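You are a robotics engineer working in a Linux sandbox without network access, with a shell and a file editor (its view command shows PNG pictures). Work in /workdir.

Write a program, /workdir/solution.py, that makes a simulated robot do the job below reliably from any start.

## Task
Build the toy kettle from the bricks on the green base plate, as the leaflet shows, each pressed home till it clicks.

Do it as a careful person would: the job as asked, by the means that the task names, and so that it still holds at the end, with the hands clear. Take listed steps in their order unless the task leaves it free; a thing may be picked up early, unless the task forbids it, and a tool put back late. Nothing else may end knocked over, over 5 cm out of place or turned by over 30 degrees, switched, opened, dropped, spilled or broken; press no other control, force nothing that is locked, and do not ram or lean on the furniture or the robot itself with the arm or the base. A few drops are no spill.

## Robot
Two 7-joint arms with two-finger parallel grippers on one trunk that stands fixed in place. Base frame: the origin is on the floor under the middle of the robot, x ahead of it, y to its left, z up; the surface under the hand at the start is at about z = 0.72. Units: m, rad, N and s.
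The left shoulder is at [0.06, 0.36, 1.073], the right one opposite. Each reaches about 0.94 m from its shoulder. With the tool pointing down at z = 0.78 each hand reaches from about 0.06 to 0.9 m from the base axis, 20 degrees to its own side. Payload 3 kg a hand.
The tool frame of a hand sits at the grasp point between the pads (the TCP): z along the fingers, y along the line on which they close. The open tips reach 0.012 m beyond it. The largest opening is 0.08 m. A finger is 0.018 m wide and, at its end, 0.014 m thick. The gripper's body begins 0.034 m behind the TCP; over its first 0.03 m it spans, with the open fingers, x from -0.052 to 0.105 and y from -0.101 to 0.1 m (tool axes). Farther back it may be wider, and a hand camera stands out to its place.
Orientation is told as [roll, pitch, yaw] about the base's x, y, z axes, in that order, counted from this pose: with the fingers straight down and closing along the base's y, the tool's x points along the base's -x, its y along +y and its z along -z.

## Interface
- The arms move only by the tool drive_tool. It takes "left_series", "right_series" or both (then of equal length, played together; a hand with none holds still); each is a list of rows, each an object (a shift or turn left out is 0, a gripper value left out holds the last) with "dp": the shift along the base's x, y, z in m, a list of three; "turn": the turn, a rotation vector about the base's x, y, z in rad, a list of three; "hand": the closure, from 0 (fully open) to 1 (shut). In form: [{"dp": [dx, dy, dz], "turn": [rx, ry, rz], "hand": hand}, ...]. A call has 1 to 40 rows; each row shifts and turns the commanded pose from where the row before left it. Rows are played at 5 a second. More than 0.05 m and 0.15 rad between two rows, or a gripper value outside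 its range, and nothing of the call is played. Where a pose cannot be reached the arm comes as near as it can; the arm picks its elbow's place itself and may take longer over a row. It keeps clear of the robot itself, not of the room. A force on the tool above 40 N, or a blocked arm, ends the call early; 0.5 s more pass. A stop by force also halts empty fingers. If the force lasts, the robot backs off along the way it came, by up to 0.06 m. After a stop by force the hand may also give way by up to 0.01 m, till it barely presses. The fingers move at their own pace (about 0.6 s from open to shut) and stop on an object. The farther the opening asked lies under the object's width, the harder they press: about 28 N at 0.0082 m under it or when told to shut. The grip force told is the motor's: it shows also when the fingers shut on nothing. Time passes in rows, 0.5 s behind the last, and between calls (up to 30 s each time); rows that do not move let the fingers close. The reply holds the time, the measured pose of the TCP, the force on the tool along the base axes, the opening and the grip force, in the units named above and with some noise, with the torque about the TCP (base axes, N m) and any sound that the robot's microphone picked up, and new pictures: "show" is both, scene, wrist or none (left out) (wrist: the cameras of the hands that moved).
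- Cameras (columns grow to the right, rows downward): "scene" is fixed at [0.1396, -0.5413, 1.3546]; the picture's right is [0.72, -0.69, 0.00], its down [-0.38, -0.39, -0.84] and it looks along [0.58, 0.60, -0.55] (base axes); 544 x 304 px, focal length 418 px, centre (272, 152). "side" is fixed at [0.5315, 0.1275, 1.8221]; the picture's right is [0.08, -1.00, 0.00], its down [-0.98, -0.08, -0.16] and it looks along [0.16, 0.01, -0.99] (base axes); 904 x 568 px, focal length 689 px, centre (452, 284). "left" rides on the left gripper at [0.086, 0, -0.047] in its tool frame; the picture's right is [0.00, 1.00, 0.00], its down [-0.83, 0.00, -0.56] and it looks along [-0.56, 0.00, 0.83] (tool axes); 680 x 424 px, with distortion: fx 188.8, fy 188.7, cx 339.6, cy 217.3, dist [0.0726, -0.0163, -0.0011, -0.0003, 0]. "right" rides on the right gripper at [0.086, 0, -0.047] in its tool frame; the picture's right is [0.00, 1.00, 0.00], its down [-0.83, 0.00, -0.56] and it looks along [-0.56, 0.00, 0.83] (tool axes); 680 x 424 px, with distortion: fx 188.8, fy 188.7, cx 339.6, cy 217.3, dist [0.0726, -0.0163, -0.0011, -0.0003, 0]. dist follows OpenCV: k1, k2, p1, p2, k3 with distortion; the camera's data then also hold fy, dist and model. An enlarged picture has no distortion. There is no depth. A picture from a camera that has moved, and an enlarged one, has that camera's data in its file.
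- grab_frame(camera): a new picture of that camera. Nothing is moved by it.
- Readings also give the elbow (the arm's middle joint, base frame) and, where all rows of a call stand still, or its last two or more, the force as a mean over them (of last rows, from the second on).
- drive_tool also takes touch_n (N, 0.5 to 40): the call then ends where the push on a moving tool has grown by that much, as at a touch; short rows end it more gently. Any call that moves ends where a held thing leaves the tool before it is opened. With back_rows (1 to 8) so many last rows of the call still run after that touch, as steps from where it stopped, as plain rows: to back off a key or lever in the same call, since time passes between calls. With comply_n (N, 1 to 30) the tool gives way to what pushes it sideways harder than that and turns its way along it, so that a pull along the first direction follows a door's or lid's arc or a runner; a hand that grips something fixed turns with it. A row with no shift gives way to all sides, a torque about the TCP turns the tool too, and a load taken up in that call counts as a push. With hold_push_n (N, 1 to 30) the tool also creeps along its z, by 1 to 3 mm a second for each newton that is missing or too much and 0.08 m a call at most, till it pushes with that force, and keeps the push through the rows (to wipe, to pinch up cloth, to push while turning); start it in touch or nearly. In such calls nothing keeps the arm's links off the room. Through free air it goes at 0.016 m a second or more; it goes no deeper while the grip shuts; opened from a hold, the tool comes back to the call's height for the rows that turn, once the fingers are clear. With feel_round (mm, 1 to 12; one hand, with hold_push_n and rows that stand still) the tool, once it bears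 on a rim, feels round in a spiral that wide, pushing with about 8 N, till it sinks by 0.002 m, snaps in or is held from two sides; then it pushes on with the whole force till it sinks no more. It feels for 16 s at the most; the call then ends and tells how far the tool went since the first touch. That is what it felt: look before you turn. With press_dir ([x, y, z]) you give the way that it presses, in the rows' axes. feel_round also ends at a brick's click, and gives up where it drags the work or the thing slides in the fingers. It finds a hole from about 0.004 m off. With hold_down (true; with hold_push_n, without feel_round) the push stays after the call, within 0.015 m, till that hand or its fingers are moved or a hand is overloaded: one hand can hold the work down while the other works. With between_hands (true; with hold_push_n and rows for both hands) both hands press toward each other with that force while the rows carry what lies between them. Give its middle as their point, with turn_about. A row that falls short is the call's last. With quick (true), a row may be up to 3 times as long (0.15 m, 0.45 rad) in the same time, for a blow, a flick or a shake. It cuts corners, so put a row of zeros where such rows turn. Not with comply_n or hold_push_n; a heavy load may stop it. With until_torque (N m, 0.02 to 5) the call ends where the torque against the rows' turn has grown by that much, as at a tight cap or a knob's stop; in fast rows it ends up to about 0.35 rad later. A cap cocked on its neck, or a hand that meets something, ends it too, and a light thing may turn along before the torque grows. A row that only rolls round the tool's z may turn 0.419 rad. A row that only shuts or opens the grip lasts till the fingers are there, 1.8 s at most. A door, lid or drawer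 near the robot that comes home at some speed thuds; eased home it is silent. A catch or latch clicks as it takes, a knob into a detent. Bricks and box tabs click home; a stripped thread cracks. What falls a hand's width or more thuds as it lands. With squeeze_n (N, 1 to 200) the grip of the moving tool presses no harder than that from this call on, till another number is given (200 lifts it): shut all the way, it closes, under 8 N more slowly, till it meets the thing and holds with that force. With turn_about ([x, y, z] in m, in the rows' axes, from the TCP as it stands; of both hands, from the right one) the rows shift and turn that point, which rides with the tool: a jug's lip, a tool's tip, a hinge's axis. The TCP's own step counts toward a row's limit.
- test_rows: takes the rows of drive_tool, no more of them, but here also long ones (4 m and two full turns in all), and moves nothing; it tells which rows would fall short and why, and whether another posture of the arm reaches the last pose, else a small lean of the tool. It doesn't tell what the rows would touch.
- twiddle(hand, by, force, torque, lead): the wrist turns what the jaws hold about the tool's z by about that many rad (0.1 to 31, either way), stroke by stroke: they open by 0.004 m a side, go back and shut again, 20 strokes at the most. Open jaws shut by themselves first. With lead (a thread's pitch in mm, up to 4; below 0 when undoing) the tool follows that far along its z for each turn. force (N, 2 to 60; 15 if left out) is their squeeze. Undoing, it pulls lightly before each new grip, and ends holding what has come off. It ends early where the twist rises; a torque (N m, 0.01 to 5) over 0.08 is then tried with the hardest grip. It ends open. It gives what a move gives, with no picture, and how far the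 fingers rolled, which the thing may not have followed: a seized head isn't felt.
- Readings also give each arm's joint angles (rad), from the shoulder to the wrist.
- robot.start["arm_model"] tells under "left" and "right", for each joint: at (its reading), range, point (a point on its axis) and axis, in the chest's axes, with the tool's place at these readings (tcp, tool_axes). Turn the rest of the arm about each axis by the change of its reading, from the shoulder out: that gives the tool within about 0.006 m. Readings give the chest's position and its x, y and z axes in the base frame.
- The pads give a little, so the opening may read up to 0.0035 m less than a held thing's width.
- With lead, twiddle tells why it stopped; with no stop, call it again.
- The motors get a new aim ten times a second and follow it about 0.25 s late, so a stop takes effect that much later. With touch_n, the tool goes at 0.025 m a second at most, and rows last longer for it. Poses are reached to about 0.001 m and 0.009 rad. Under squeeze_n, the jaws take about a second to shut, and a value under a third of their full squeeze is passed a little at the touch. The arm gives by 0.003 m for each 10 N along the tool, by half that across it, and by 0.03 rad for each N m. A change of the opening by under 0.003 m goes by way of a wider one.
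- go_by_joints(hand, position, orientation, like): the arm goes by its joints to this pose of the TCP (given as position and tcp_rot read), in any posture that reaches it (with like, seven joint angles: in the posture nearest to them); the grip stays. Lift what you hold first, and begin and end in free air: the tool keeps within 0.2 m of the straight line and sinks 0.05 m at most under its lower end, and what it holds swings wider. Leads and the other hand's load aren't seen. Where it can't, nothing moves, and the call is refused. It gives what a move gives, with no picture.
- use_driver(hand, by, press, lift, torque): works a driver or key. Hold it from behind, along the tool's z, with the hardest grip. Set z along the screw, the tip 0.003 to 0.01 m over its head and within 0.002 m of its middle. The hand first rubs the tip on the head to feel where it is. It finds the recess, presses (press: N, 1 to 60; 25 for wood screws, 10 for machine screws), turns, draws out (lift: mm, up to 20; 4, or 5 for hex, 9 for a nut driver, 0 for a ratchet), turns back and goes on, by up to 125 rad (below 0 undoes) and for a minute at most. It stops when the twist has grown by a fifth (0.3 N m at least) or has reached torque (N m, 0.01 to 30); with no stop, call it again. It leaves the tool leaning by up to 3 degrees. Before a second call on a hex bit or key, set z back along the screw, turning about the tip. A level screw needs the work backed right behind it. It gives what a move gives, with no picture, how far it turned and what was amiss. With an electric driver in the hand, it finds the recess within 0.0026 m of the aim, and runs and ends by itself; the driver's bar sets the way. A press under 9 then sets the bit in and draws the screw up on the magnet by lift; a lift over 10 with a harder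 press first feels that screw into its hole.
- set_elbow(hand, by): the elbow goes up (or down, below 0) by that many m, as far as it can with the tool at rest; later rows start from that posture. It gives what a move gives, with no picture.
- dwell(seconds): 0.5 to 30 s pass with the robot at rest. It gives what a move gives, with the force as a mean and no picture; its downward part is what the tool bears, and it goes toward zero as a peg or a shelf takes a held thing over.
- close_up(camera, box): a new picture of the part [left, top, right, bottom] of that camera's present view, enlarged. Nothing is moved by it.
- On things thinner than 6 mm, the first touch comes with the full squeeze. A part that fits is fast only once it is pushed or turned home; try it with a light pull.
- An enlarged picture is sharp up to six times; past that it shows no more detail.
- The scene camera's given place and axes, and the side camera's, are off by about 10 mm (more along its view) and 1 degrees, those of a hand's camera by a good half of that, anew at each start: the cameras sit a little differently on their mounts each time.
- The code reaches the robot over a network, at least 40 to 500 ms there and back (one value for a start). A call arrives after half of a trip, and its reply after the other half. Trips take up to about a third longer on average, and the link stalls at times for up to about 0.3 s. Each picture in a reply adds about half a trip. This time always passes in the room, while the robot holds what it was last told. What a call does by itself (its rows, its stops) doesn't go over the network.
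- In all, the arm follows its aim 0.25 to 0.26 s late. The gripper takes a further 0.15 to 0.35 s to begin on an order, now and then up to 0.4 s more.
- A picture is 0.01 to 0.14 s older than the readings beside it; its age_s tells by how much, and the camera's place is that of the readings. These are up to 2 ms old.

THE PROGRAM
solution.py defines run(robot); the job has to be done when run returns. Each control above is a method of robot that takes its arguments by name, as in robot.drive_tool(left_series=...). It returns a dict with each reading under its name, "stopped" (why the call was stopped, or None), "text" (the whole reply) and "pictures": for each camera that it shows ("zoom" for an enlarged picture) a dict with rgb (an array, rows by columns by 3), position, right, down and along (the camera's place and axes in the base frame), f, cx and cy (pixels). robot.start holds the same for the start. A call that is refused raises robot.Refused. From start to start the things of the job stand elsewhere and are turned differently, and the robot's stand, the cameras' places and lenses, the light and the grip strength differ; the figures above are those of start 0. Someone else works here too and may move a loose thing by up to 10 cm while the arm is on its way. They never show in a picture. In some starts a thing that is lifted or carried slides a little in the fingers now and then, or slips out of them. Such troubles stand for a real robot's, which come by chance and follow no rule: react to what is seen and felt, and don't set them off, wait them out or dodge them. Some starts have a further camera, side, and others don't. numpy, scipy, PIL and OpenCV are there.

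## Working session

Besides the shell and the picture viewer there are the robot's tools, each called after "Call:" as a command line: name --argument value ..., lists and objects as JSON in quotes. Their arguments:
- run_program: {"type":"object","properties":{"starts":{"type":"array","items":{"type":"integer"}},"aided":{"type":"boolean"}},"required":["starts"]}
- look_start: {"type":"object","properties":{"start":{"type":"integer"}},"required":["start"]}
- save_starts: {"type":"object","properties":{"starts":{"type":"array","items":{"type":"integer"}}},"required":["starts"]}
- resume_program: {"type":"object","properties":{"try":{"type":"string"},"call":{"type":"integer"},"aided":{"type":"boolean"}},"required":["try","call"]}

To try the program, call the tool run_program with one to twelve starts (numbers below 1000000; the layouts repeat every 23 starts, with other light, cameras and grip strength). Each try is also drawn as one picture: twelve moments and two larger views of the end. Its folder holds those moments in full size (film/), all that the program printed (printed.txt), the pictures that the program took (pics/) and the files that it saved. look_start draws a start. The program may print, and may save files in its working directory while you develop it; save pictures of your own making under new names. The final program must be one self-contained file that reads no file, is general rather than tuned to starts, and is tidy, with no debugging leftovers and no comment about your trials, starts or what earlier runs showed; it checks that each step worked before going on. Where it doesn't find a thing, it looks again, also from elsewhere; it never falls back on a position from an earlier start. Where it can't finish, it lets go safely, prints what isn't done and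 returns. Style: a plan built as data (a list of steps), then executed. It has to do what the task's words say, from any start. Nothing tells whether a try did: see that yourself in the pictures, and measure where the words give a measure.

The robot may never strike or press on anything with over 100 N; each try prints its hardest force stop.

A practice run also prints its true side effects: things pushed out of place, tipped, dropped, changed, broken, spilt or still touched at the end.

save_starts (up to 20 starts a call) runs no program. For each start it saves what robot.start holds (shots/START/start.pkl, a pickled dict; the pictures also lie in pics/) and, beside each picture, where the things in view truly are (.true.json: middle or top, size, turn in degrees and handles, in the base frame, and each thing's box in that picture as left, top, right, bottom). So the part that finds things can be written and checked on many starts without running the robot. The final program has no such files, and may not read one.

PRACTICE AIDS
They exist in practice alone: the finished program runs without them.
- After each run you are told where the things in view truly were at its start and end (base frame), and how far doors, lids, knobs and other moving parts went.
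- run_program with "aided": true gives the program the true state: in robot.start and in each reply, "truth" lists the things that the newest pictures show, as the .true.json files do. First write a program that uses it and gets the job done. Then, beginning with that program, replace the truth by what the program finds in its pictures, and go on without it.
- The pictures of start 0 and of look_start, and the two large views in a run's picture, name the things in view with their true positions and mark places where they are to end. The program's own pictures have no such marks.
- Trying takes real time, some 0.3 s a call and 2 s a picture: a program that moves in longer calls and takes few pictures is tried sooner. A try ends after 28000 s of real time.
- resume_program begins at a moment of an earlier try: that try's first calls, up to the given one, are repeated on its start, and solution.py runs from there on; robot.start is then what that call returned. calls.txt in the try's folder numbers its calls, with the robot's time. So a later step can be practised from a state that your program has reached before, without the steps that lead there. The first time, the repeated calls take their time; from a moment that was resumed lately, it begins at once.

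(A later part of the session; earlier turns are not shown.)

```bash
cd /workdir && W=220 ./L 031_start108 225 275
```

```text
#225 look left v77 f496
#225 fit red sloped q0.66 [-0.2 -0.01 -0.01]
#225 fit red sloped q0.66 [-0.05 0.56 0.16]
#225 fit red sloped q0.65 [3.57 14.96 4.09]
#225 fit red sloped q0.66 [2.84 12.06 4.07]
#226 look left v78 f475
#226 measure_model [<red sloped bri [776.64 129.8 812.64] 75.9 q0.00>]
#226 PRINT model 0.82
#226 -> [765.09 81.08 720.05] -104.1
#227 . l 3 [776.1 127.6 809.9] err [-1.07 -0.69 0.28] [0.03 -0.01 0.07] F [0.1, -0.7, 0.1] o30.8 rel [1.58 0.87 29.69] rot [-0.01 -0.03 0.07] stops so far: 1, the hardest at 40 N
#227 aim_at <red sloped bri [776.8 127.63 764.85] 75.9 q0.00>
#228 look left v79 f426
#228 fit red sloped q0.64 [0. 0.16 0.02]
#228 fit red sloped q0.64 [0.24 0.94 0.34]
#228 fit red sloped q0.66 [3.83 15.25 4.23]
#228 fit red sloped q0.65 [3.11 12.37 4.23]
#228 -> rel [1.36 1.01 29.7] rot [-0. -0.06 0.05] held [1.94 -0.23 15.35] 
#229 . l 3 [776.8 127.3 809.6] err [-0.57 -1.18 0.] [0.06 -0.02 0.05] F [0.2, -0.1, 0.6] o30.8 rel [1.24 0.26 29.4] rot [-0. -0.06 0.05] stops so far: 1, the hardest at 40 N
#230 . l 6 {'touch_n': 4.0} [778. 129. 786.5] err [0.63 0.52 -0.9] [0.06 -0.02 0.05] F [0.1, -0.2, -0.6] o30.8 rel [3.18 -0.49 6.3] rot [-0. -0.06 0.05] stops so far: 1, the hardest at 40 N
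#231 . l 3 [776.8 125.8 785.5] err [0.04 -0.25 -0.4] [0.06 -0.02 0.05] F [-0.3, -0.3, -0.1] o30.8 rel [-0.22 -0.1 5.3] rot [-0. -0.06 0.05] stops so far: 1, the hardest at 40 N
#232 . l 29 [777.5 127.2 779.9] err [3.52 0.24 5.24] [-0.19 -0.8 0.1] F [1.1, 3.8, 10.3] o30.8 rel [1.31 -0.47 -0.3] rot [-0.12 -0.06 0.1] heard: click stops so far: 1, the hardest at 40 N
#233 . l 2 [778.2 126.2 780.4] err [0.7 -1. 0.5] [-0.16 0.04 0.22] F [0.0, 1.4, 0.2] o30.8 rel [0.45 -1.36 0.2] rot [-0. 0.16 0.22] stops so far: 1, the hardest at 40 N
#233 PRINT seat 4 -0.3
#234 . l 2 [778.1 126.2 780.1] err [0.6 -1. 0.2] [-0.27 0.07 0.22] F [-0.2, -0.1, -0.1] o41.1 stops so far: 1, the hardest at 40 N
#235 . l 4 [778.9 125.8 835.6] err [1.4 -1.4 0.7] [-0.27 0.07 0.22] F [0.3, -0.1, 0.3] o41.1 stops so far: 1, the hardest at 40 N
#235 stands_proud <red sloped bri c1>
#236 . l 3 [778. 127.4 834.9] err [1. -0.58 -0.35] [-0.33 0.08 0.22] F [-0.5, 0.6, 0.3] o41.1 stops so far: 1, the hardest at 40 N
#237 look left v80 f485
#237 measure_model [<red sloped bri [777. 127.98 764.85] 75.9 q0.00>] <red sloped bri c1>
#237 PRINT model 0.8
#237 -> [767.22 81.14 720.05] -104.0
#237 -> False 
#237 SNAP 237 step 8
#237 build <red sloped bri c5>
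#237 search_fallen 0
#237 search_fallen 1
#237 SNAP 237 step 8
#237 take left <red sloped bri [808.94 417.93 720.05] -111.5 q0.87> <grip c0.0 [0. 0. 15.4] sw[0. -0. 0.] y0 o42>
#238 . l 10 [808.3 420.4 787.6] err [-0.64 2.47 -2.85] [0.13 0.01 -0.23] F [0.6, -0.4, 1.0] o41.1 stops so far: 1, the hardest at 40 N
#238 inspect left .. 0.0350
#239 look left v81 f577
#239 -> [<red sloped bri [808.6 418.15 720.05] -111.6 q0.85>] 
#240 . l 3 [808.5 417.7 761.1] err [-0.1 -0.45 -1.75] [-0.06 -0.16 -0.14] F [-0.3, 0.4, 0.4] o41.1 stops so far: 1, the hardest at 40 N
#241 . l 7 {'touch_n': 5.0} [809.1 416.8 737.2] err [0.5 -1.35 1.75] [-0.11 -0.27 -0.14] F [0.2, -0.3, 0.5] o41.1 stops so far: 1, the hardest at 40 N
#242 . l 2 [809.4 416.6 738.1] err [0.8 -1.55 2.65] [0.04 -0.2 -0.14] F [-0.3, -0.3, 2.7] o31.0 stops so far: 2, the hardest at 40 N stopped in row 1 (left hand): the force on the tool passed its limit at 40 N (the readi
#242 seat <red sloped bri c5>
#243 . l 20 [763.8 61.5 828.4] err [1.34 -0.59 -1.9] [-0.14 -0.08 -0.25] F [0.2, -0.3, -0.6] o31.5 rel [2.78 1.49 45.5] rot [0.11 -0.11 -0.25] stops so far: 2, the hardest at 40 N
#244 look left v82 f555
#244 fit red sloped q0.80 [2.58 10.75 1.89]
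#244 fit red sloped q0.80 [1.69 7.27 2.02]
#244 fit red sloped q0.80 [1.61 6.88 -2.07]
#244 fit red sloped q0.80 [1.6 6.88 1.91]
#245 look left v83 f336
#245 measure_model [<red sloped bri [763.66 62.2 804.91] -104.3 q0.00>]
#245 PRINT model 0.83
#245 -> [767.23 81.41 720.05] -104.0
#246 . l 3 [762.7 63.1 817.5] err [-0.04 0.25 -0.72] [0.11 -0.09 0.2] F [-0.3, -0.1, -0.3] o31.5 rel [2.21 -0.08 28.68] rot [0.06 0.13 0.2] stops so far: 2, the hardest at 40 N
#246 aim_at <red sloped bri [763.36 65.88 764.85] -104.0 q0.00>
#247 look left v84 f494
#247 fit red sloped q0.77 [-0. 0.01 -0.01]
#247 fit red sloped q0.77 [-0.03 -0.09 -0.03]
#247 -> rel [2.13 -0.14 28.67] rot [0.02 0.11 0.18] held [0.68 -0.16 23.98] [0.09 0.17 -0.04]
#248 . l 3 [762.4 62.4 817.4] err [-0.36 -0.35 -0.83] [0.1 -0.05 0.18] F [0.4, 0.5, -0.1] o31.5 rel [2.88 -0.26 28.57] rot [0.02 0.11 0.18] stops so far: 2, the hardest at 40 N
#249 . l 6 {'touch_n': 4.0} [762. 63.3 797.] err [-0.76 0.55 0.97] [0.1 -0.05 0.18] F [-0.4, -0.8, -0.7] o31.5 rel [2.11 -0.86 8.17] rot [0.02 0.11 0.18] stops so far: 2, the hardest at 40 N
#250 . l 3 [762.5 65.8 795.1] err [-0.86 0.62 0.57] [0.1 -0.05 0.18] F [-0.5, 0.1, 0.6] o31.5 rel [-0.44 -0.98 6.27] rot [0.02 0.11 0.18] stops so far: 2, the hardest at 40 N
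#251 . l 29 [760.6 67.1 785.1] err [-0.07 0.79 1.8] [-0.02 -0.33 0.07] F [-0.2, 0.0, 2.0] o31.4 rel [-1.27 -3.31 -3.73] rot [-0.38 0.17 0.07] stops so far: 2, the hardest at 40 N
#252 . l 7 [757.5 68.4 774.7] err [-0.82 1.1 -0.1] [-0.02 -0.33 0.07] F [-0.4, -0.6, 0.7] o31.4 rel [-1.78 -6.63 -14.13] rot [-0.38 0.17 0.07] stops so far: 2, the hardest at 40 N
#253 . l 7 [755.3 69.6 766.8] err [-0.5 1.25 1.12] [0.06 0.01 0.12] F [-0.7, -0.1, 1.7] o31.5 rel [-2.41 -9.2 -22.03] rot [-0.72 0.17 0.13] stops so far: 2, the hardest at 40 N
#254 . l 7 [753.3 69. 759.2] err [-0.11 -0.35 2.16] [0.06 0.01 0.12] F [1.7, 0.1, 2.5] o31.5 rel [-1.35 -10.99 -29.63] rot [-0.72 0.17 0.13] stops so far: 2, the hardest at 40 N
#255 . l 7 [752.3 69.8 756.9] err [1.18 -0.51 8.12] [-0.07 -0.31 0.13] F [3.3, -0.7, 11.1] o31.5 rel [-1.86 -12.01 -31.93] rot [-0.38 0.11 0.13] stops so far: 2, the hardest at 40 N
#256 . l 5 [752.3 70.4 754.7] err [2.34 -0.4 10.13] [0.01 -0.45 0.12] F [0.6, -0.5, 13.8] o31.5 rel [-2.49 -12.11 -34.13] rot [-0.27 0.23 0.13] stops so far: 2, the hardest at 40 N
#257 . l 12 [751.5 70.2 753.6] err [1.54 -0.6 9.03] [0.27 -0.34 -0.1] F [-1.0, -0.3, 14.7] o31.5 rel [-2.2 -12.91 -35.22] rot [-0.44 0.46 -0.1] heard: click stops so far: 2, the hardest at 40 N
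#258 . l 3 [752.3 71.5 754.2] err [0. 1.1 -0.5] [0.02 0.09 -0.1] F [0.1, 0.5, -0.5] o31.4 rel [-3.46 -12.3 -34.63] rot [-0.09 -0. -0.1] stops so far: 2, the hardest at 40 N
#258 PRINT seat 5 -34.13
#259 . l 2 [752.4 71.4 755.3] err [0.1 1. 0.6] [0.02 0.09 -0.1] F [0.4, -0.1, -0.1] o41.9 stops so far: 2, the hardest at 40 N
#260 . l 4 [751.2 72. 812.9] err [-1.1 1.6 3.2] [0.02 0.09 -0.1] F [0.0, 0.6, -0.3] o41.9 stops so far: 2, the hardest at 40 N
#260 stands_proud <red sloped bri c5>
#261 . l 3 [762.6 65.4 836.] err [-0.79 -0.4 0.75] [-0.17 0.04 -0.15] F [-0.1, 0.2, 0.3] o41.9 stops so far: 2, the hardest at 40 N
#262 look left v85 f357
#262 measure_model [<red sloped bri [763.39 65.8 764.85] -104.0 q0.00>] <red sloped bri c5>
#262 PRINT model 0.31
#262 PRINT Setback while trying to set the red sloped brick at column 6: the model is not where it was
#262 recover
#263 . l 2 [763.9 65.3 835.] err [0.51 -0.5 -0.25] [-0.17 0.04 -0.15] F [-0.2, 0.0, -0.9] o51.6 stops so far: 2, the hardest at 40 N
#264 . l 4 [764.6 64.9 889.1] err [1.21 -0.9 -1.15] [-0.17 0.04 -0.15] F [-0.2, -0.4, 0.0] o51.6 stops so far: 2, the hardest at 40 N
#264 refind_model
#265 . l 4 [779.9 129.4 875.7] err [0.82 0.58 -0.96] [-0.14 -0.08 0.37] F [0.9, 0.4, 0.3] o51.6 stops so far: 2, the hardest at 40 N
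#266 look left v86 f382
#267 look left v87 f546
#267 measure_model []
#267 PRINT model 0.79
#267 -> [756.68 89.02 720.05] -104.3
#267 -> [-0.01 0.01 0.] 
#267 SNAP 267 step 8
#267 build <red sloped bri c5>
#267 stands_proud <red sloped bri c5>
#268 . l 4 [753.3 72.3 834.3] err [0.57 -1.21 -0.95] [-0.14 -0.08 0.05] F [-0.4, -0.5, 0.3] o51.6 stops so far: 2, the hardest at 40 N
#269 look left v88 f352
#269 measure_model [<red sloped bri [752.73 73.51 764.85] -104.3 q0.00>] <red sloped bri c5>
#269 PRINT model 0.82
#269 -> [756.77 88.98 720.05] -104.2
#269 -> False 
#269 SNAP 269 step 9
#269 build <yellow two-by- c3>
#269 search_fallen 0
#269 search_fallen 1
#269 SNAP 269 step 9
#269 take left <yellow two-by- [639.6 -35.06 720.05] 5.2 q0.86> <grip c0.0 [0. 0. 13.7] sw[0. -0. 0.] y-90 o42>
#270 . l 7 [638.4 -31.7 787.7] err [-1.2 3.36 -1.05] [0.29 0.03 -0.18] F [-0.1, 0.0, 0.1] o41.6 stops so far: 2, the hardest at 40 N
#270 inspect left .. 0.0350
#271 look left v89 f598
#271 -> [<yellow two-by- [639.86 -34.98 720.05] 5.1 q0.89>] 
#272 . l 4 [638.7 -35.7 747.9] err [-1.16 -0.72 -0.45] [-0.22 -0.13 -0.12] F [1.4, 0.5, -0.2] o41.6 stops so far: 2, the hardest at 40 N
#273 . l 4 {'touch_n': 5.0} [640.1 -35.8 734.4] err [0.24 -0.82 0.65] [-0.22 -0.13 -0.12] F [0.1, -0.5, -0.4] o41.6 stops so far: 2, the hardest at 40 N
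#274 . l 2 [640.1 -35.8 734.5] err [0.24 -0.82 0.75] [-0.22 -0.13 -0.12] F [-0.7, -0.1, -0.3] o30.7 stops so far: 2, the hardest at 40 N
#274 seat <yellow two-by- c3>
#275 . l 19 [760.5 102.3 828.9] err [0.01 -1.37 2.2] [-0.14 -0.08 0.1] F [0.0, -0.3, -0.1] o30.7 rel [1.35 0.38 30.4] rot [0.11 -0.11 0.1] stops so far: 2, the hardest at 40 N
```

```bash
cd /workdir && d=$(ls -d runs/*031_start108*); ls $d; grep -n "stopped in" $d/log.txt | cut -c1-900
```

```text
calls.txt
film
film.png
log.txt
pics
printed.txt
solution.py
states.pkl
views.pkl
132: 112.9 #71  . r 13 {'touch_n': 3.0} [ 628.2 -167.9  735.3] err [ 1.2  -1.79  4.2 ] [-0.29 -0.06  0.01] F [0.2, 0.7, 0.6] o30.8 el-0.21/-0.00  stopped in row 13 (right hand): TOUCH; the commanded pose now lies on the row's line, as far along as the tool got
154: 131.2 #82  . r 13 {'touch_n': 3.0} [712.4 -58.8 736.8] err [1.19 0.68 4.1 ] [-0.11  0.17 -0.01] F [-0.3, -0.6, -0.6] o30.6 el-0.18/-0.05  stopped in row 13 (right hand): TOUCH; the commanded pose now lies on the row's line, as far along as the tool got
177: 154.7 #94  . l 13 {'touch_n': 3.0} [803.3 202.1 737.3] err [-0.59 -0.39  4.19] [ 0.   0.  -0.2] F [0.2, 0.5, 0.0] o30.7 el0.25/-0.23  stopped in row 13 (left hand): TOUCH; the commanded pose now lies on the row's line, as far along as the tool got
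200: 179.6 #106  . r 13 {'touch_n': 3.0} [653.6  31.3 737.7] err [1.61 1.3  3.8 ] [ 0.17  0.2  -0.08] F [-0.1, 0.1, -0.2] o30.9 el-0.11/-0.04  stopped in row 13 (right hand): TOUCH; the commanded pose now lies on the row's line, as far along as the tool got
223: 205.4 #118  . l 13 {'touch_n': 3.0} [805.  417.1 739.7] err [-1.22 -1.02  4.  ] [0.06 0.09 0.02] F [0.0, 0.2, 0.1] o30.6 el0.27/-0.04  stopped in row 13 (left hand): TOUCH; the commanded pose now lies on the row's line, as far along as the tool got
245: 221.3 #127   . l 19  [ 664.6 -107.8  777.7] err [-107.43 -199.7     5.2 ] [-0.04 -0.28 11.13] F [1.6, 2.0, 0.5] o0.1 el0.14/-0.05 rel [220.15 -54.44  33.4 ] rot [ 0.29  0.03 11.13] stopped in row 8 (left hand): the held thing left the tool
309: 274.6 #157   . l 6 {'touch_n': 5.0} [772.8  91.9 746.7] err [ 0.77 -0.31  6.11] [0.15 0.14 0.08] F [0.2, -0.6, 0.3] o30.8 el0.22/-0.09 rel [0.05 0.72 3.35] rot [-0.17  0.12  0.03] stopped in row 6 (left hand): TOUCH; the commanded pose now lies on the row's line, as far along as the tool got
381: 327.8 #190   . l 6 {'touch_n': 5.0} [772.1  93.  766.1] err [ 1.61 -0.47  6.09] [ 0.06 -0.02 -0.24] F [0.7, -0.9, -0.8] o31.0 el0.23/-0.06 rel [-0.04  1.62  3.28] rot [-0.    0.06 -0.26] stopped in row 6 (left hand): TOUCH; the commanded pose now lies on the row's line, as far along as the tool got
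395: 340.5 #198   . l 5  [771.9  93.4 781.3] err [ 7.4  -2.61 19.57] [-0.5  -1.4   0.07] F [-4.3, 2.2, 12.9] o14.0 el0.22/-0.01  heard: click stops so far: 1, the hardest at 40 N stopped in row 5 (left hand): the force on the tool passed its limit at 40 N (the readings are from after the stop)
505: 416.4 #242   . l 2  [809.4 416.6 738.1] err [ 0.8  -1.55  2.65] [ 0.04 -0.2  -0.14] F [-0.3, -0.3, 2.7] o31.0 el0.36/-0.06  stops so far: 2, the hardest at 40 N stopped in row 1 (left hand): the force on the tool passed its limit at 40 N (the readings are from after the stop)
752: 621.3 #350   . l 29  [732.5  43.  840.2] err [-7.33  7.23 -5.5 ] [0.14 0.09 0.24] F [0.2, -0.4, -0.6] o0.0 el0.22/0.13 rel [-5.36 -8.81 41.88] rot [-0.11  0.11  0.24] stops so far: 2, the hardest at 40 N stopped in row 28 (left hand): the held thing left the tool
907: 751.1 #424   . l 13 {'touch_n': 3.0} [657.7 392.2 737.4] err [0.5  2.2  8.45] [-0.11 -0.    0.17] F [-0.9, 0.3, 0.3] o30.7 el0.28/-0.03  stops so far: 2, the hardest at 40 N stopped in row 12 (left hand): TOUCH; the commanded pose now lies on the row's line, as far along as the tool got
1008: 835.7 #477   . l 39  [659.3 244.2 797.9] err [ 0.38 -0.95 -0.01] [-80.67 -54.34  70.54] F [0.0, -0.8, -0.3] o0.0 el0.19/0.08  stops so far: 2, the hardest at 40 N stopped in row 16 (left hand): the held thing left the tool
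```

```bash
cd /workdir && cat src/a_head.py src/f_hand.py
```

```text
"""Build the toy kettle of the leaflet on the green base plate.

The hand cameras find the parts by fitting their known shapes to the pictures. Parts
that the building hand cannot take as they lie are first laid within its reach. Each
part is then set on its studs, felt into them and pressed until it clicks.
"""
from collections import Counter
from contextlib import suppress
from dataclasses import dataclass, field, replace
from functools import cache, reduce
from itertools import islice, product

import cv2
import numpy as np
from scipy.ndimage import gaussian_filter1d
from scipy.optimize import least_squares
from scipy.spatial import ConvexHull, cKDTree
from scipy.spatial.transform import Rotation

# ---------------------------------------------------------------------------- moving

CAMERA_PLACE = np.array([0.0858, 0.0, -0.0473])
MOST_ROWS = 40
HOVER = 0.055
STIFFNESS = 1800.0
LIGHT_LOAD = 3.5
ROCKING = 0.025
PRESS_SLANT = 0.3       # the arm gives outward under a load, so a press aims inward by this slope
PRESS_TILT = 0.00062    # and against the tilt that each newton causes
ENGAGED = 0.003         # how high a part stands that has found its studs but is not pressed home
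ELBOW_LEAN, ELBOW_PLAY = -0.3, 0.17
ELBOW_SWING = np.array([-1.2, 0.0, 1.6, 0.0, -1.4, 0.0, 0.9])


class Link:
    """The robot with its newest readings and the number of clicks heard so far."""

    def __init__(self, robot):
        self.robot, self.reading, self.clicks = robot, robot.start, 0

    def call(self, control, **arguments):
        try:
            reply = control(**arguments)
        except self.robot.Refused as refusal:
            raise Setback(f"the robot refused: {refusal}") from refusal
        self.listen(reply)
        return reply

    def drive(self, **arguments):
        self.reading = self.call(self.robot.drive_tool, **arguments)
        return self.reading

    def go_by_joints(self, **arguments):
        self.reading = self.call(self.robot.go_by_joints, **arguments)

    def enlarge(self, camera, box):
        return self.call(self.robot.close_up, camera=camera, box=box)["pictures"]["zoom"]

    def listen(self, reply):
        self.clicks += sum(line.count("click") for line in reply["text"].splitlines() if "heard" in line)


class Hand:
    """One arm in motion, with its fingers and its camera."""

    def __init__(self, link, side):
        self.link, self.side = link, side
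        start = link.robot.start
        offset = [0.06, 0.36 if side == "left" else -0.36, 0.0]
        self.arm = Arm(side, start["chest position"] + offset @ np.array(start["chest axes"]))
        self.aim, self.drift = self.pose, np.zeros(6)
        self.lens = start["pictures"][side]
        self.camera_offset = self.lens["position"] - apply(self.pose, CAMERA_PLACE)
        self.mount = inverse(self.pose) @ self.view(self.lens, np.eye(4)).given
        self.seat = np.eye(4)
        self.held = None

    @property
    def pose(self):
        turn = Rotation.from_euler("xyz", self.link.reading[f"{self.side}_tcp_rot"])
        return frame(self.link.reading[f"{self.side}_position"], turn.as_matrix() @ DOWN)

    @property
    def opening(self):
        return self.link.reading[f"{self.side}_opening"]

    def play(self, poses, closure=None, **options):
        """Go through the poses, one to a row. Tells whether a touch or a force ended that early."""
        rows = []
        for pose in poses:
            step = difference(pose, self.aim) - self.drift
            rows.append({"dp": step[:3].tolist(), "turn": step[3:].tolist()})
            self.aim, self.drift = pose, np.zeros(6)
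        if closure is not None:
            rows[0]["hand"] = closure
        for first in range(0, len(rows), MOST_ROWS):
            stopped = self.link.drive(**{f"{self.side}_series": rows[first:first + MOST_ROWS]}, **options)["stopped"]
            if stopped:
                self.aim = self.pose
            if self.held and self.opening < 0.008:
                self.held = None
                raise Setback("the part slipped out of the fingers")
            if stopped:
                return True
        return False

    def follow(self, waypoints, opening=None):
        """Go through free air, with a halt at each waypoint.

        The arm lands up to a millimetre off by chance, so only a share of the error is made up in the next call.
        """
        poses = [self.aim]
        for waypoint in waypoints:
            if not np.allclose(waypoint, poses[-1], atol=1e-4):
                poses += self.arm.between(poses[-1], waypoint, 0.025 if self.held else 0.04, 0.12) + [waypoint]
        if self.play(poses[1:] + [poses[-1]], None if opening is None else 1 - opening / WIDEST):
            raise Setback("the hand met something on its way")
        error = difference(self.pose, self.aim)
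        if np.linalg.norm(error[:3]) > 0.006 or np.linalg.norm(error[3:]) > 0.025:
            self.aim = self.pose
            if self.play(self.arm.between(self.aim, poses[-1], 0.02, 0.1) + [poses[-1]] * 2) \
                    or np.linalg.norm(difference(self.pose, self.aim)[:3]) > 0.006:
                raise Setback("the arm does not get where it should")
        else:
            self.drift = error * (0.75 if len(poses) > 5 else 0.4)

    def lower(self, depth, force, stride=0.002, up=UP):
        """Go down until the tool meets a force."""
        return self.play(self.arm.between(self.aim, shifted(self.aim, -depth * up), stride, 0.1), touch_n=force)

    def press(self, force, gap, floor, wiggle=0.0):
        """Close a gap, press with a force until it clicks, and ease off. Returns the height reached over a floor.

        With a wiggle, the tool first circles that far round under a light load, so that the studs find their holes.
        A part that goes down without a click sits askew and is rocked.
        """
        outward, clicks = self.arm.outward(self.aim[:3, 3]), self.link.clicks
        way = (-UP - PRESS_SLANT * outward) / STIFFNESS
        start, load = shifted(self.aim, -gap * UP), LIGHT_LOAD
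        axes = rot(force * PRESS_TILT * np.cross(UP, outward)) @ start[:3, :3]
        deep = shifted(start, load * way)
        rows = self.arm.between(self.aim, start, 0.001, 0.1) + self.arm.between(start, deep, 0.0015, 0.1)
        if wiggle:
            radii = wiggle * np.r_[np.linspace(0.3, 1, 14), np.ones(3), 0.5]
            rows += [shifted(deep, rot_z(0.8 * row) @ [radius, 0, 0]) for row, radius in enumerate(radii)]
        for _ in range(6):
            goal = frame(deep[:3, 3] + 0.85 * (force - load) * way, axes)
            stopped = self.play(rows + self.arm.between(deep, goal, 0.002, 0.1) + [goal] * 2)
            deep, rows, load = goal, [], self.link.reading[f"{self.side}_force"][2]
            if stopped or self.link.clicks > clicks or load > force - 2:
                break
        reached = self.pose[:3, 3]
        if not stopped and self.link.clicks == clicks and reached[2] < floor + ENGAGED / 2:
            rocked = [frame(deep[:3, 3], rot(rot_z(0.7 * row) @ [ROCKING, 0, 0]) @ axes) for row in range(11)]
            stopped = self.play(rocked + [deep])
        if not stopped:
            self.play(self.arm.between(deep, frame(reached, start[:3, :3]), 0.004, 0.1))
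        return reached[2] - floor

    @property
    def elbow_error(self):
        return self.arm.elbow_lean(self.pose, np.array(self.link.reading[f"{self.side}_elbow"])) - ELBOW_LEAN

    @property
    def reaching_out(self):
        """Whether the upper arm leans forward enough for the elbow's lean to be well defined."""
        return self.link.reading[f"{self.side}_joint angles"][1] > 0.3

    def tuck_elbow(self):
        """Swing the elbow a little towards the trunk, so that it stays clear of the room."""
        reading, side = self.link.reading, self.side
        like = reading[f"{side}_joint angles"] - self.elbow_error * ELBOW_SWING
        with suppress(Setback):
            self.link.go_by_joints(hand=side, position=list(reading[f"{side}_position"]),
                                   orientation=list(reading[f"{side}_tcp_rot"]), like=like.tolist())
            self.aim, self.drift = self.pose, np.zeros(6)

    def rise(self, height):
        self.follow([shifted(self.aim, height * UP)])

    def set_fingers(self, opening):
        if opening:
            self.held = None
        self.play([self.aim] * 2, 1 - opening / WIDEST)

    def let_go(self):
        self.set_fingers(min(self.opening + 2 * SIDE_ROOM, WIDEST))
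        self.rise(HOVER)

    def view(self, picture, seat):
        return View({**picture, "position": picture["position"] - self.camera_offset}, seat)

    def look(self, points, margin=0.01):
        """A picture enlarged so that it just holds these points."""
        local = apply(inverse(self.pose @ self.mount @ self.seat), points)
        depth = np.maximum(local[:, 2:], 0.02)
        flat = np.clip(np.vstack([(local[:, :2] + side * margin) / depth for side in (1, -1)]), -1.5, 1.5)
        spread = np.sum(flat ** 2, axis=1, keepdims=True)
        k1, k2 = self.lens["dist"][:2]
        pixels = flat * (1 + k1 * spread + k2 * spread ** 2) * self.lens["f"] + [self.lens["cx"], self.lens["cy"]]
        size = np.array(self.lens["rgb"].shape[1::-1])
        half = size / 2 * np.clip(np.max(np.ptp(pixels, axis=0) / size), 1 / 6, 0.85)
        middle = np.clip((pixels.min(axis=0) + pixels.max(axis=0)) / 2, half, size - half)
        box = np.r_[middle - half, middle + half].round().astype(int).tolist()
        view = self.view(self.link.enlarge(self.side, box), self.seat)
        view.tool = view.given @ inverse(self.mount)
        view.occluders = [(view.tool @ frame(box.mean(axis=0)), np.ptp(box, axis=0) / 2 + 0.0007)
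                          for box in finger_boxes(self.opening)]
        return view

    def facing(self, point, distance, yaw, pitch=0.0, roll=0.0):
        """A pose from which the camera looks at a point, drawn in as far as the arm needs."""
        tool = tool_pose((0, 0, 0), yaw, pitch, roll)
        tool = shifted(tool, point - apply(tool @ self.mount, [0, 0, distance]))
        while self.arm.posture(tool)[0] < 0.04:
            tool = shifted(tool, -0.005 * self.arm.outward(tool[:3, 3]))
        return tool
```

```bash
cd /workdir && sed -n 1,330p src/g_job.py
```

```text
# ---------------------------------------------------------------------------- the job

TRIES = 8
TROUBLES = (Setback, ValueError, IndexError, cv2.error)     # a fit may also break down on a useless picture
PATIENCE = 2000.0       # seconds after which the job is given up
WIGGLE = 0.0025
SPOUT_RIGHT = rot_z(-np.pi / 2)
AS_GRIPPED = np.array([0.01, 0.0005, 0.0002, 0.005, 0.005, 0.005])
SLID = np.array([0.01, 0.0005, 0.005, 0.005, 0.2, 0.005])
SEATED = np.array([0.001, 0.001, 0.005, 0.001, 0.001, 0.02])
CALIBRATION_VIEWS = {"left": [(20, 0, 0), (-40, 20, 0), (-90, 0, 0), (-135, 0, 0), (-70, -15, -20)],
                     "right": [(40, 0, 0), (100, 0, 0)]}
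LOOKOUTS = {"left": [(0.68, 0.30, 0), (0.72, 0.40, -90), (0.68, 0.12, 0), (0.74, 0.22, 80)],
            "right": [(0.68, -0.12, 0), (0.70, -0.26, 90), (0.68, -0.32, 0), (0.70, -0.10, -60)]}
SEARCH_OFFSETS = 0.0008 * np.array([(0, 0), (0, 0), (1, 0), (-1, 0), (0, 1), (0, -1),
                                    (1, 1), (-1, -1), (1, -1), (-1, 1)])


def patch_of_table(x, y, level, half_x, half_y):
    return np.array([(x + a * half_x, y + b * half_y, level) for a, b in product((-1, 1), repeat=2)])


class Job:
    def __init__(self, robot):
        self.link = Link(robot)
        self.left, self.right = self.hands = Hand(self.link, "left"), Hand(self.link, "right")
        self.table = Table(self.left.arm, self.right.arm)
        self.home = None
        self.clicks_due = {}
        self.deadline = self.link.reading["t"] + PATIENCE

    # ------------------------------------------------------------------------ getting about

    def rest_pose(self, hand):
        return tool_pose([0.66, 0.39 * hand.arm.sign, self.table.level + 0.22], 0)

    def travel(self, hand, goal, opening=None):
        if self.link.reading["t"] > self.deadline:
            raise Setback("the job has taken too long")
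        other = self.right if hand is self.left else self.left
        if np.linalg.norm(other.pose[:3, 3] - self.rest_pose(other)[:3, 3]) > 0.03:
            self.move(other, self.rest_pose(other))
        if abs(hand.elbow_error) > ELBOW_PLAY and not hand.held and hand.reaching_out:
            hand.rise(max(self.table.level + 0.16 - hand.aim[2, 3], 0.0))
            hand.tuck_elbow()
        self.move(hand, goal, opening)

    def move(self, hand, goal, opening=None):
        opening = None if hand.held else opening
        widest = max(hand.opening, opening or 0.0)
        first, *rest = self.table.route(hand.arm, hand.aim, goal, widest, hand.held)
        if first[2, 3] > hand.aim[2, 3] + 0.002 and opening is not None:
            hand.follow([first])
        hand.follow([first, *rest], opening)

    def lookout(self, hand, number):
        x, y, yaw = LOOKOUTS[hand.side][number]
        self.travel(hand, tool_pose([x, y, self.table.level + 0.25], np.radians(yaw)), WIDEST)
        return hand.look(patch_of_table(0.76, y, self.table.level, 0.2, 0.25))

    # ------------------------------------------------------------------------ looking

    def sight_plate(self):
        """The base plate as seen from the first lookout that shows it."""
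        table = self.table
        axes = SPOUT_RIGHT if table.plate is None else table.plate[:3, :3]
        for number, hand in product(range(4), [hand for hand in self.hands if not hand.held]):
            plate = find_plate(self.lookout(hand, number), table.level, axes, table.built, FAIR)
            if plate:
                return plate
        raise Setback("the base plate is nowhere to be seen")

    def calibrate_cameras(self):
        table = self.table
        plate, sightings = self.sight_plate(), []
        plate.pose[2, 3] = table.level
        for hand in self.hands:
            for angles in CALIBRATION_VIEWS[hand.side]:
                self.travel(hand, hand.facing(plate.centre, 0.24, *np.radians(angles)))
                view = hand.look(plate.hull, 0.025)
                seen = find_plate(view, table.level, SPOUT_RIGHT, least=0.7)
                if seen:
                    sightings.append((hand.side, view, seen))
        sides = [side for side, _, _ in sightings]
        if sides.count("left") < 4 or "right" not in sides:
            raise Setback("too few good views of the base plate")
        seats, pose, misfit = calibrate(sightings)
        if misfit > 0.9:
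            raise Setback("the views of the base plate disagree")
        for hand in self.hands:
            hand.seat = seats[hand.side]
        table.level = pose[2, 3]
        table.plate = self.home = Part(BASE, pose).turned_like(SPOUT_RIGHT).pose

    def locate_leaflet(self):
        table = self.table
        for ahead, apart in ((0.68, 0.15), (0.62, 0.10), (0.66, 0.22)):
            views = []
            for hand in self.hands[::-1]:
                y = table.plate[1, 3] + hand.arm.sign * apart
                self.travel(hand, tool_pose([ahead, y, table.level + 0.24], 0, np.radians(-30)), WIDEST)
                views.append(hand.look(patch_of_table(1.05, table.plate[1, 3], table.level + 0.05, 0.2, 0.3), 0.05))
            table.leaflet = find_leaflet(views, table.level, Part(BASE, table.plate))
            if table.leaflet is not None:
                table.fixed = leaflet_points(table.leaflet)
                table.edge = find_table_edge(self.lookout(self.left, 0), table.level)
                return
        raise Setback("the leaflet is nowhere to be seen")

    @property
    def screens(self):
        return [leaflet_points(self.table.leaflet, 0.03)]

    def parts_in(self, view, least=SURE):
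        table = self.table
        return [part for part in find_parts(view, table.level, table.model, self.screens, table.loose, least)
                if part.stray or not any(part.shape is other.shape and part.overlaps(other) for other in table.doubted)]

    def inspect(self, hand, points, margin):
        """Look closely at a place, and bring the list of loose parts up to date with what is there."""
        table = self.table
        view = hand.look(points, margin)
        cut_off = [part for part in table.loose if not view.shows(part, 0.8)]
        found = [part for part in self.parts_in(view)
                 if not any(part.shape is not other.shape and part.overlaps(other) for other in cut_off)]
        unseen = [part for part in table.loose if not any(part.overlaps(other) for other in found)
                  and not (view.shows(part, 0.9, table.model) and view.share(part) < 0.2)]
        wanted = [brick.shape for brick in table.wanted]
        table.loose = []
        for part in found + unseen:
            if part.shape in wanted:
                wanted.remove(part.shape)
                table.loose.append(part)
        return [part for part in found if part in table.loose]

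    def scan(self, number, thorough):
        """Look for missing parts from one lookout of each hand."""
        table = self.table
        for hand in self.hands:
            if not table.missing:
                return
            for hint in self.parts_in(self.lookout(hand, number), LIKELY):
                if not any(hint.shape is part.shape and hint.overlaps(part) for part in table.loose):
                    self.inspect(hand, hint.hull, 0.03)
            middle = LOOKOUTS[hand.side][number][1]
            for x, y in product((0.84, 0.74, 0.64), middle + np.array([0, -0.13, 0.13])):
                if thorough and table.missing:
                    self.inspect(hand, patch_of_table(x, y, table.level + 0.01, 0.07, 0.085), 0.0)

    def suspect_places(self, shape, number):
        """Where a part may have fallen: where its colour shows with no known cause, and on the model."""
        table = self.table
        spots = [part.centre for part in table.doubted if part.shape is shape and shape.colour == "white"]
        for hand in self.hands:
            view = self.lookout(hand, number)
            mask = unexplained(view, shape.colour, table.model + table.loose, self.screens)
            for patch in patches(view, mask) if shape.colour != "white" else ():
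                spot = view.on_level(np.argwhere(patch).mean(axis=0)[::-1], table.level + 0.012)
                if (table.edge < spot[0] < 1.0 and abs(spot[1]) < 0.65
                        and all(np.linalg.norm(spot - other) > 0.04 for other in spots)):
                    spots.append(spot)
        places = [patch_of_table(*spot, *[shape.half[0]] * 2) for spot in spots[:3]]
        on_model = not spots or min(np.linalg.norm(spot - table.plate[:3, 3]) for spot in spots) < 0.12
        places.insert(0 if on_model else len(places), np.vstack([part.hull for part in table.model]))
        return places

    def search_fallen(self, number):
        """Look from all round for missing parts that lie askew or on other things."""
        table = self.table
        for shape in table.missing:
            for points in self.suspect_places(shape, number):
                middle = (points.min(axis=0) + points.max(axis=0)) / 2
                hand = self.left if middle[1] > -0.05 else self.right
                views = []
                for yaw in np.radians(np.array([60, -5, -70, -135]) - 20 * number) * hand.arm.sign:
                    tool = hand.facing(middle, 0.23, yaw, np.radians(-12))
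                    if table.free(hand.arm, tool, WIDEST, table.obstacles(), 0.03):
                        self.travel(hand, tool, WIDEST)
                        views.append(hand.look(points, 0.04))
                stray = find_stray(views, shape, table.level, table.model + table.loose, self.screens)
                if stray:
                    table.loose.append(stray)
                    break

    def survey(self):
        """Look from one place after another until all loose parts are known."""
        self.scan(0, thorough=False)
        for number in range(4):
            self.scan(number, thorough=True)
            if number < 2:
                self.search_fallen(number)
        if self.table.missing:
            raise Setback(f"the {self.table.missing[0].name} is nowhere to be seen")

    def look_at_model(self, hand):
        return hand.look(np.vstack([part.hull for part in self.table.model]))

    def measure_model(self, view, others=(), doubtful=None):
        """Take the model's pose from a view, which has to show it close to where it was expected."""
        table = self.table
        others, bricks = [*others, *table.loose], [brick for brick in table.built if brick is not doubtful]
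        seen = fit_model(view, table.plate, bricks, others)
        if seen.quality < FAIR or stud_off(view, seen, bricks, others):
            raise Setback("the model is not where it was")
        table.plate = levelled(seen.pose, table.level)

    def check_model(self, hand):
        view = self.look_at_model(hand)
        self.measure_model(view, [Part(hand.held.shape, view.tool @ hand.held.pose)] if hand.held else [])

    def refind_model(self):
        """Find the model anew, wherever it has got to. Returns its shift."""
        table, hand = self.table, self.right if self.left.held else self.left
        before = seen = Part(BASE, table.plate)
        for _ in range(3):
            yaw = heading(seen.turned_like(rot_z(-hand.arm.sign * np.pi / 2)).pose)
            self.travel(hand, hand.facing(seen.centre, 0.24, yaw))
            found = find_plate(hand.look(seen.hull, 0.06), table.level, before.pose[:3, :3], table.built, FAIR)
            table.plate = levelled((found or seen).pose, table.level)
            with suppress(Setback):
                self.check_model(hand)
                return table.plate[:3, 3] - before.pose[:3, 3]
            table.plate = before.pose
            seen = self.sight_plate()
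        raise Setback("the model cannot be made out")

    # ------------------------------------------------------------------------ handling

    def look_again(self, hand, part):
        """The part as a close look shows it now, or None if it is not seen so."""
        table = self.table
        for seen in self.inspect(hand, part.hull, 0.035):
            if seen.shape is part.shape and seen.overlaps(part):
                return seen
        if part.stray and part in table.loose:
            return part
        table.loose = [other for other in table.loose if other is not part]
        table.doubted.append(part)
        return None

    def take(self, hand, part, grip):
        table, name = self.table, part.shape.name
        self.travel(hand, shifted(part.pose @ grip.before, HOVER * UP), grip.opening)
        seen = self.look_again(hand, part)
        if not seen:
            raise Setback(f"the {name} is not where it was")
        table.doubted = [other for other in table.doubted if other.shape is not part.shape]
        pose = seen.turned_like(part.pose[:3, :3]).pose
        tool, up = pose @ grip.before, seen.top_side
        if (angle_between(pose, part.pose) > 0.2 or hand.arm.posture(tool)[0] < 0.002
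                or gripper_gap(tool, grip.opening, table.obstacles(seen)) < 0.0005):
            raise Setback(f"the {name} lies otherwise than it seemed")
        above = min(np.ptp(seen.hull @ up), DEEPEST_GRIP) + 0.004
        hand.follow([shifted(tool, above * up)])
        landed = hand.lower(above, 5.0, 0.004, up)
        table.loose.remove(seen)
        if landed:
            if hand.pose[2, 3] > tool[2, 3] + 0.004:
                raise Setback(f"the fingers landed on something at the {name}")
            hand.rise(0.001)
        hand.set_fingers(0.0)
        if not grip.width - 0.005 < hand.opening < grip.width + 0.004:
            raise Setback(f"the fingers missed the {name}")
        miss = apply(inverse(hand.pose), tool[:3, 3]) * [1, 0, 1]
        hand.held = Part(part.shape, frame(miss) @ inverse(grip.after))

    def lay(self, hand, place):
        """Lay the held part on the table. If it is then not seen there, the next survey finds it."""
        laid = Part(hand.held.shape, place, stray=place[2, 2] < 0.99)
        self.travel(hand, shifted(place @ inverse(hand.held.pose), 0.034 * UP))
        self.inspect(hand, laid.hull, 0.02)
        if footprint_gap(laid, self.table.loose) < 0.004:
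            raise Setback("the place for the part is no longer free")
        hand.lower(0.034 + 0.004, 3.0, 0.003)
        hand.let_go()
        if laid.top_side[2] > 0.99 and laid.hull[:, 2].min() < self.table.level + 0.004:
            self.table.loose.append(laid)
        self.look_again(hand, laid)

    def slide_plate(self, goal):
        """Slide the model over the table under the fingertips."""
        table, hand = self.table, self.left
        for _ in range(3):
            shift = goal[:3, 3] - table.plate[:3, 3]
            if np.linalg.norm(shift) < 0.012:
                return
            touch = next(filter(None, (table.sliding_touch(share * shift) for share in (1, 0.85, 0.7, 0.5))), None)
            if not touch:
                raise Setback("there is no place to touch the model")
            on_plate = inverse(table.plate) @ touch[0]
            self.travel(hand, shifted(touch[0], HOVER * UP), touch[1])
            self.check_model(hand)
            tool = table.plate @ on_plate
            while not hand.arm.reaches(shifted(tool, shift), 0.008):
                shift = 0.9 * shift
            hand.follow([shifted(tool, 0.008 * UP)])
            if not hand.lower(0.014, 3.0):
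                raise Setback("the fingertips missed the model")
            pushed = shifted(hand.aim, -0.003 * UP)
            hand.play([pushed, *hand.arm.between(pushed, shifted(pushed, shift), 0.005, 0.1)])
            table.plate = shifted(table.plate, (hand.pose[:3, 3] - tool[:3, 3]) * [1, 1, 0])
            table.forget_strays()
            hand.rise(HOVER)
            self.refind_model()

    def make_ready(self):
        """Lay parts within easy reach, and draw the plate in where it lies too far out."""
        table = self.table
        for _ in range(3 * len(table.wanted) + 6):
            self.survey()
            if relay := table.next_relay():
                part, arm, grip, place = relay
                hand = self.left if arm is table.builder else self.right
                table.tried[grip] += part.stray
                self.take(hand, part, grip)
                self.lay(hand, place)
            elif table.plate_way():
                if any(footprint_gap(part, table.plate_way()[1:]) < 0.002 for part in table.loose if not part.stray):
                    raise Setback("parts lie in the way of the base plate")
                self.slide_plate(table.working_place())
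            elif any(np.linalg.norm(part.centre - table.plate[:3, 3]) < HAND_ROOM + 0.04
                     for part, brick in table.awkward() if part.stray or brick is table.wanted[0]):
                table.extra_spare += 0.04
                if table.extra_spare > 0.13:
                    raise Setback("a part by the model cannot be reached")
            else:
                return
        raise Setback("the parts do not get within reach")

    # ------------------------------------------------------------------------ building
```

```bash
cd /workdir && sed -n 330,541p src/g_job.py
```

```text
    # ------------------------------------------------------------------------ building

    def measure_load(self, view):
        """See how the part sits in the fingers; it may have slid there."""
        hand = self.left

        def fitted(x, z, pitch, freedom):
            pose = view.tool @ frame([x, 0, z], rot([0, pitch, 0])) @ hand.held.pose
            return fit(view, [Part(hand.held.shape, pose)], self.table.model, freedom, view.tool[:3, :3], 0.002)

        seen, slid = fitted(0, 0, 0, AS_GRIPPED), [fitted(0, 0, 0, SLID)]
        if max(seen.quality, slid[0].quality) < 0.7:
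            slides = product(np.arange(-3, 4) * 0.004, (0, 0.004, 0.008), (-0.2, 0, 0.2))
            slid += [fitted(*slide, SLID) for slide in slides]
        seen = max([seen, *slid], key=lambda part: part.quality + 0.07 * (part is seen))
        if seen.quality < FAIR:
            raise Setback(f"the {seen.shape.name} is not as it should be in the fingers")
        hand.held = replace(seen, pose=inverse(view.tool) @ seen.pose)
        return seen

    def look_at_load(self, *parts):
        hand = self.left
        load = Part(hand.held.shape, hand.pose @ hand.held.pose)
        return hand.look(np.vstack([part.hull for part in (load, *parts)]), 0.018)

    def aim_at(self, place):
        """Measure the load and the model in one close view."""
        table, view = self.table, self.look_at_load(place)
        seen = fit(view, table.model, [self.measure_load(view), *table.loose])
        if seen.quality < FAIR:
            raise Setback("the model is not where it was")
        table.plate = levelled(seen.pose, table.level)

    def model_hangs(self, brick):
        """After a small lift: whether the model came along. If not, the aim is taken anew."""
        table = self.table
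        load, view = self.measure_load(self.look_at_load()), self.look_at_model(self.left)
        lift = load.pose[:3, 3] - brick.on(table.plate).pose[:3, 3] - ENGAGED * UP
        seen = max((fit_model(view, shifted(table.plate, share * lift), table.built, [load], ANY_WAY)
                    for share in (0, 1)), key=lambda part: part.quality)
        if seen.quality < FAIR or brick.on(seen.pose).pose[2, 3] - brick.on(table.plate).pose[2, 3] > lift[2] / 2:
            return True
        self.measure_model(view, [load])
        return False

    def seat(self, brick):
        """Bring the held part on to its studs, and press it down as far as the grip allows."""
        table, hand = self.table, self.left
        beside = [other for other in table.built if other.layer == brick.layer
                  and footprint_gap(brick.on(table.plate), [other.on(table.plate)]) < 0.002]
        away = sum(np.sign(brick.column - other.column) for other in beside) * 0.0025
        above = max([other.shape.height for other in beside], default=0.0) + STUD_HEIGHT + 0.006
        top = max(part.hull[:, 2].max() for part in table.model) - brick.on(table.plate).pose[2, 3]

        def tool(height, along=0.0, across=0.0):
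            place = shifted(brick.on(table.plate).pose, table.plate[:3, :3] @ [along, across, height])
            return place @ inverse(hand.held.pose)

        if np.linalg.norm(difference(hand.aim, tool(ENGAGED)) * [1, 1, 1, 0.03, 0.03, 0.03]) > 0.004:
            self.travel(hand, tool(top + 0.024, away))
            self.measure_load(self.look_at_load())
            self.check_model(hand)
            hand.follow([tool(above, away)])
            self.aim_at(brick.on(table.plate))
            if beside:
                hand.follow([tool(above, away)])
                hand.lower(above - STUD_HEIGHT - 0.003, 4.0, 0.004)
                if hand.pose[2, 3] > tool(STUD_HEIGHT + 0.006)[2, 3]:
                    raise Setback(f"the {brick.shape.name} met something on its way down")
        for along, across in SEARCH_OFFSETS:
            hand.follow([tool(STUD_HEIGHT + 0.0015, along, across)])
            height = hand.press(20.0, 0.0015, tool(0)[2, 3], WIGGLE)
            if self.clicked(brick) or height < ENGAGED / 2:
                return
            hand.follow([tool(STUD_HEIGHT + 0.005)])
            if self.model_hangs(brick):
                hand.lower(0.012, 5.0)
                return
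        raise Setback(f"the {brick.shape.name} does not find its studs")

    def clicked(self, brick):
        return self.link.clicks >= self.clicks_due[brick]

    def over(self, brick, height, along=0.0):
        """The tool with its tips at a height over a brick's place."""
        return brick.on(self.table.plate).pose @ tool_pose([brick.grip + along, 0, height + TIP], np.pi * brick.turned)

    def stands_proud(self, brick):
        """Whether a brick that was set is seen higher than its place."""
        table, hand = self.table, self.left
        self.travel(hand, self.over(brick, brick.tips + HOVER))
        view = self.look_at_model(hand)
        self.measure_model(view, [brick.on(table.plate)], brick)
        place = brick.on(table.plate)
        seen = max((fit(view, [replace(place, pose=shifted(place.pose, z * UP))], table.model[:-1], SEATED, reach=0.002)
                    for z in (0, ENGAGED)), key=lambda part: part.quality)
        off = seen.pose[:3, 3] - place.pose[:3, 3]
        if seen.quality < FAIR or np.linalg.norm(off[:2]) > 0.002:
            table.built.remove(brick)
            raise Setback(f"the {brick.shape.name} is not in its place")
        return off[2] > ENGAGED / 2

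    def press_home(self, brick):
        """Press a part that sits on its studs with the closed fingertips, here and there, until it clicks."""
        hand, top = self.left, brick.shape.box[1, 2]
        end = np.clip(brick.shape.half[0] - PITCH, 0.0, 2 * PITCH)
        for along in (0.0, -end, end, 0.0):
            hand.follow([self.over(brick, top + 0.012, along)], 0.0)
            hand.follow([self.over(brick, top + 0.005, along)])
            height = hand.press(37.0 if end > PITCH else 25.0, 0.002, self.over(brick, top)[2, 3])
            hand.rise(0.012)
            if self.clicked(brick) and height < ENGAGED / 2:
                return

    def build(self, brick):
        table, hand = self.table, self.left
        if brick not in table.built:
            self.make_ready()
            pick = table.direct_pick(brick, table.loose, table.plate)
            if not pick:
                raise Setback(f"the {brick.shape.name} cannot be reached")
            self.take(hand, *pick)
            self.clicks_due.setdefault(brick, max(self.link.clicks, len(table.built)) + 1)
            self.seat(brick)
            table.built.append(brick)
            hand.let_go()
        if not self.stands_proud(brick) and self.clicked(brick):
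            return
        self.press_home(brick)
        if self.stands_proud(brick):
            table.built.remove(brick)
            table.loose.append(Part(brick.shape, shifted(brick.on(table.plate).pose, ENGAGED * UP), stray=True))
            raise Setback(f"the {brick.shape.name} does not go down")
        if not self.clicked(brick):
            raise Setback(f"the {brick.shape.name} does not click")

    def put_plate_back(self):
        if np.linalg.norm(self.home[:2, 3] - self.table.plate[:2, 3]) > 0.03:
            self.slide_plate(self.home)
        if np.linalg.norm(self.home[:2, 3] - self.table.plate[:2, 3]) > 0.04:
            raise Setback("the model does not slide back")

    def withdraw(self):
        for hand in self.hands:
            self.move(hand, self.rest_pose(hand), WIDEST)

    # ------------------------------------------------------------------------ after a setback

    def get_clear(self):
        for hand in self.hands:
            if hand.pose[2, 3] < self.table.level + 0.12:
                if hand.held:
                    hand.rise(HOVER)
                else:
                    hand.let_go()

    def empty_hands(self):
        for hand in self.hands:
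            if hand.held:
                self.lay(hand, self.table.parking(hand.arm, hand.aim, hand.held, hand.opening))

    def recover(self):
        """Get clear, see where the model is, and lay down what is held."""
        self.get_clear()
        if self.table.plate is not None:
            jump = self.refind_model()
            if np.linalg.norm(jump) > 0.002:
                self.table.forget_strays()
            if np.linalg.norm(jump) > 0.03:
                self.home = shifted(self.home, jump)
        self.empty_hands()

    def give_up(self):
        self.deadline = np.inf
        for action in (self.get_clear, self.empty_hands):
            with suppress(*TROUBLES):
                action()
        for hand in self.hands:
            with suppress(*TROUBLES):
                if hand.held:
                    hand.lower(hand.pose[2, 3] - self.table.level, 3.0, 0.004)
                    hand.let_go()
                self.move(hand, self.rest_pose(hand), WIDEST)


PLAN = [
    ("calibrate the hand cameras on the base plate", Job.calibrate_cameras, ()),
    ("locate the leaflet", Job.locate_leaflet, ()),
    ("find the loose parts", Job.survey, ()),
    ("bring the parts and the plate within reach", Job.make_ready, ()),
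    *((f"set the {brick.shape.name} at column {brick.column + 1}", Job.build, (brick,)) for brick in KETTLE),
    ("slide the model back to where the plate lay", Job.put_plate_back, ()),
    ("take the hands away", Job.withdraw, ()),
]


def run(robot):
    job = Job(robot)
    for number, (name, action, arguments) in enumerate(PLAN):
        for attempt in range(TRIES):
            try:
                if attempt:
                    job.recover()
                action(job, *arguments)
                break
            except TROUBLES as trouble:
                print(f"Setback while trying to {name}: {trouble}")
        else:
            job.give_up()
            print("Not done:", "; ".join(name for name, _, _ in PLAN[number:]))
            return
    print("The kettle is built.")
```

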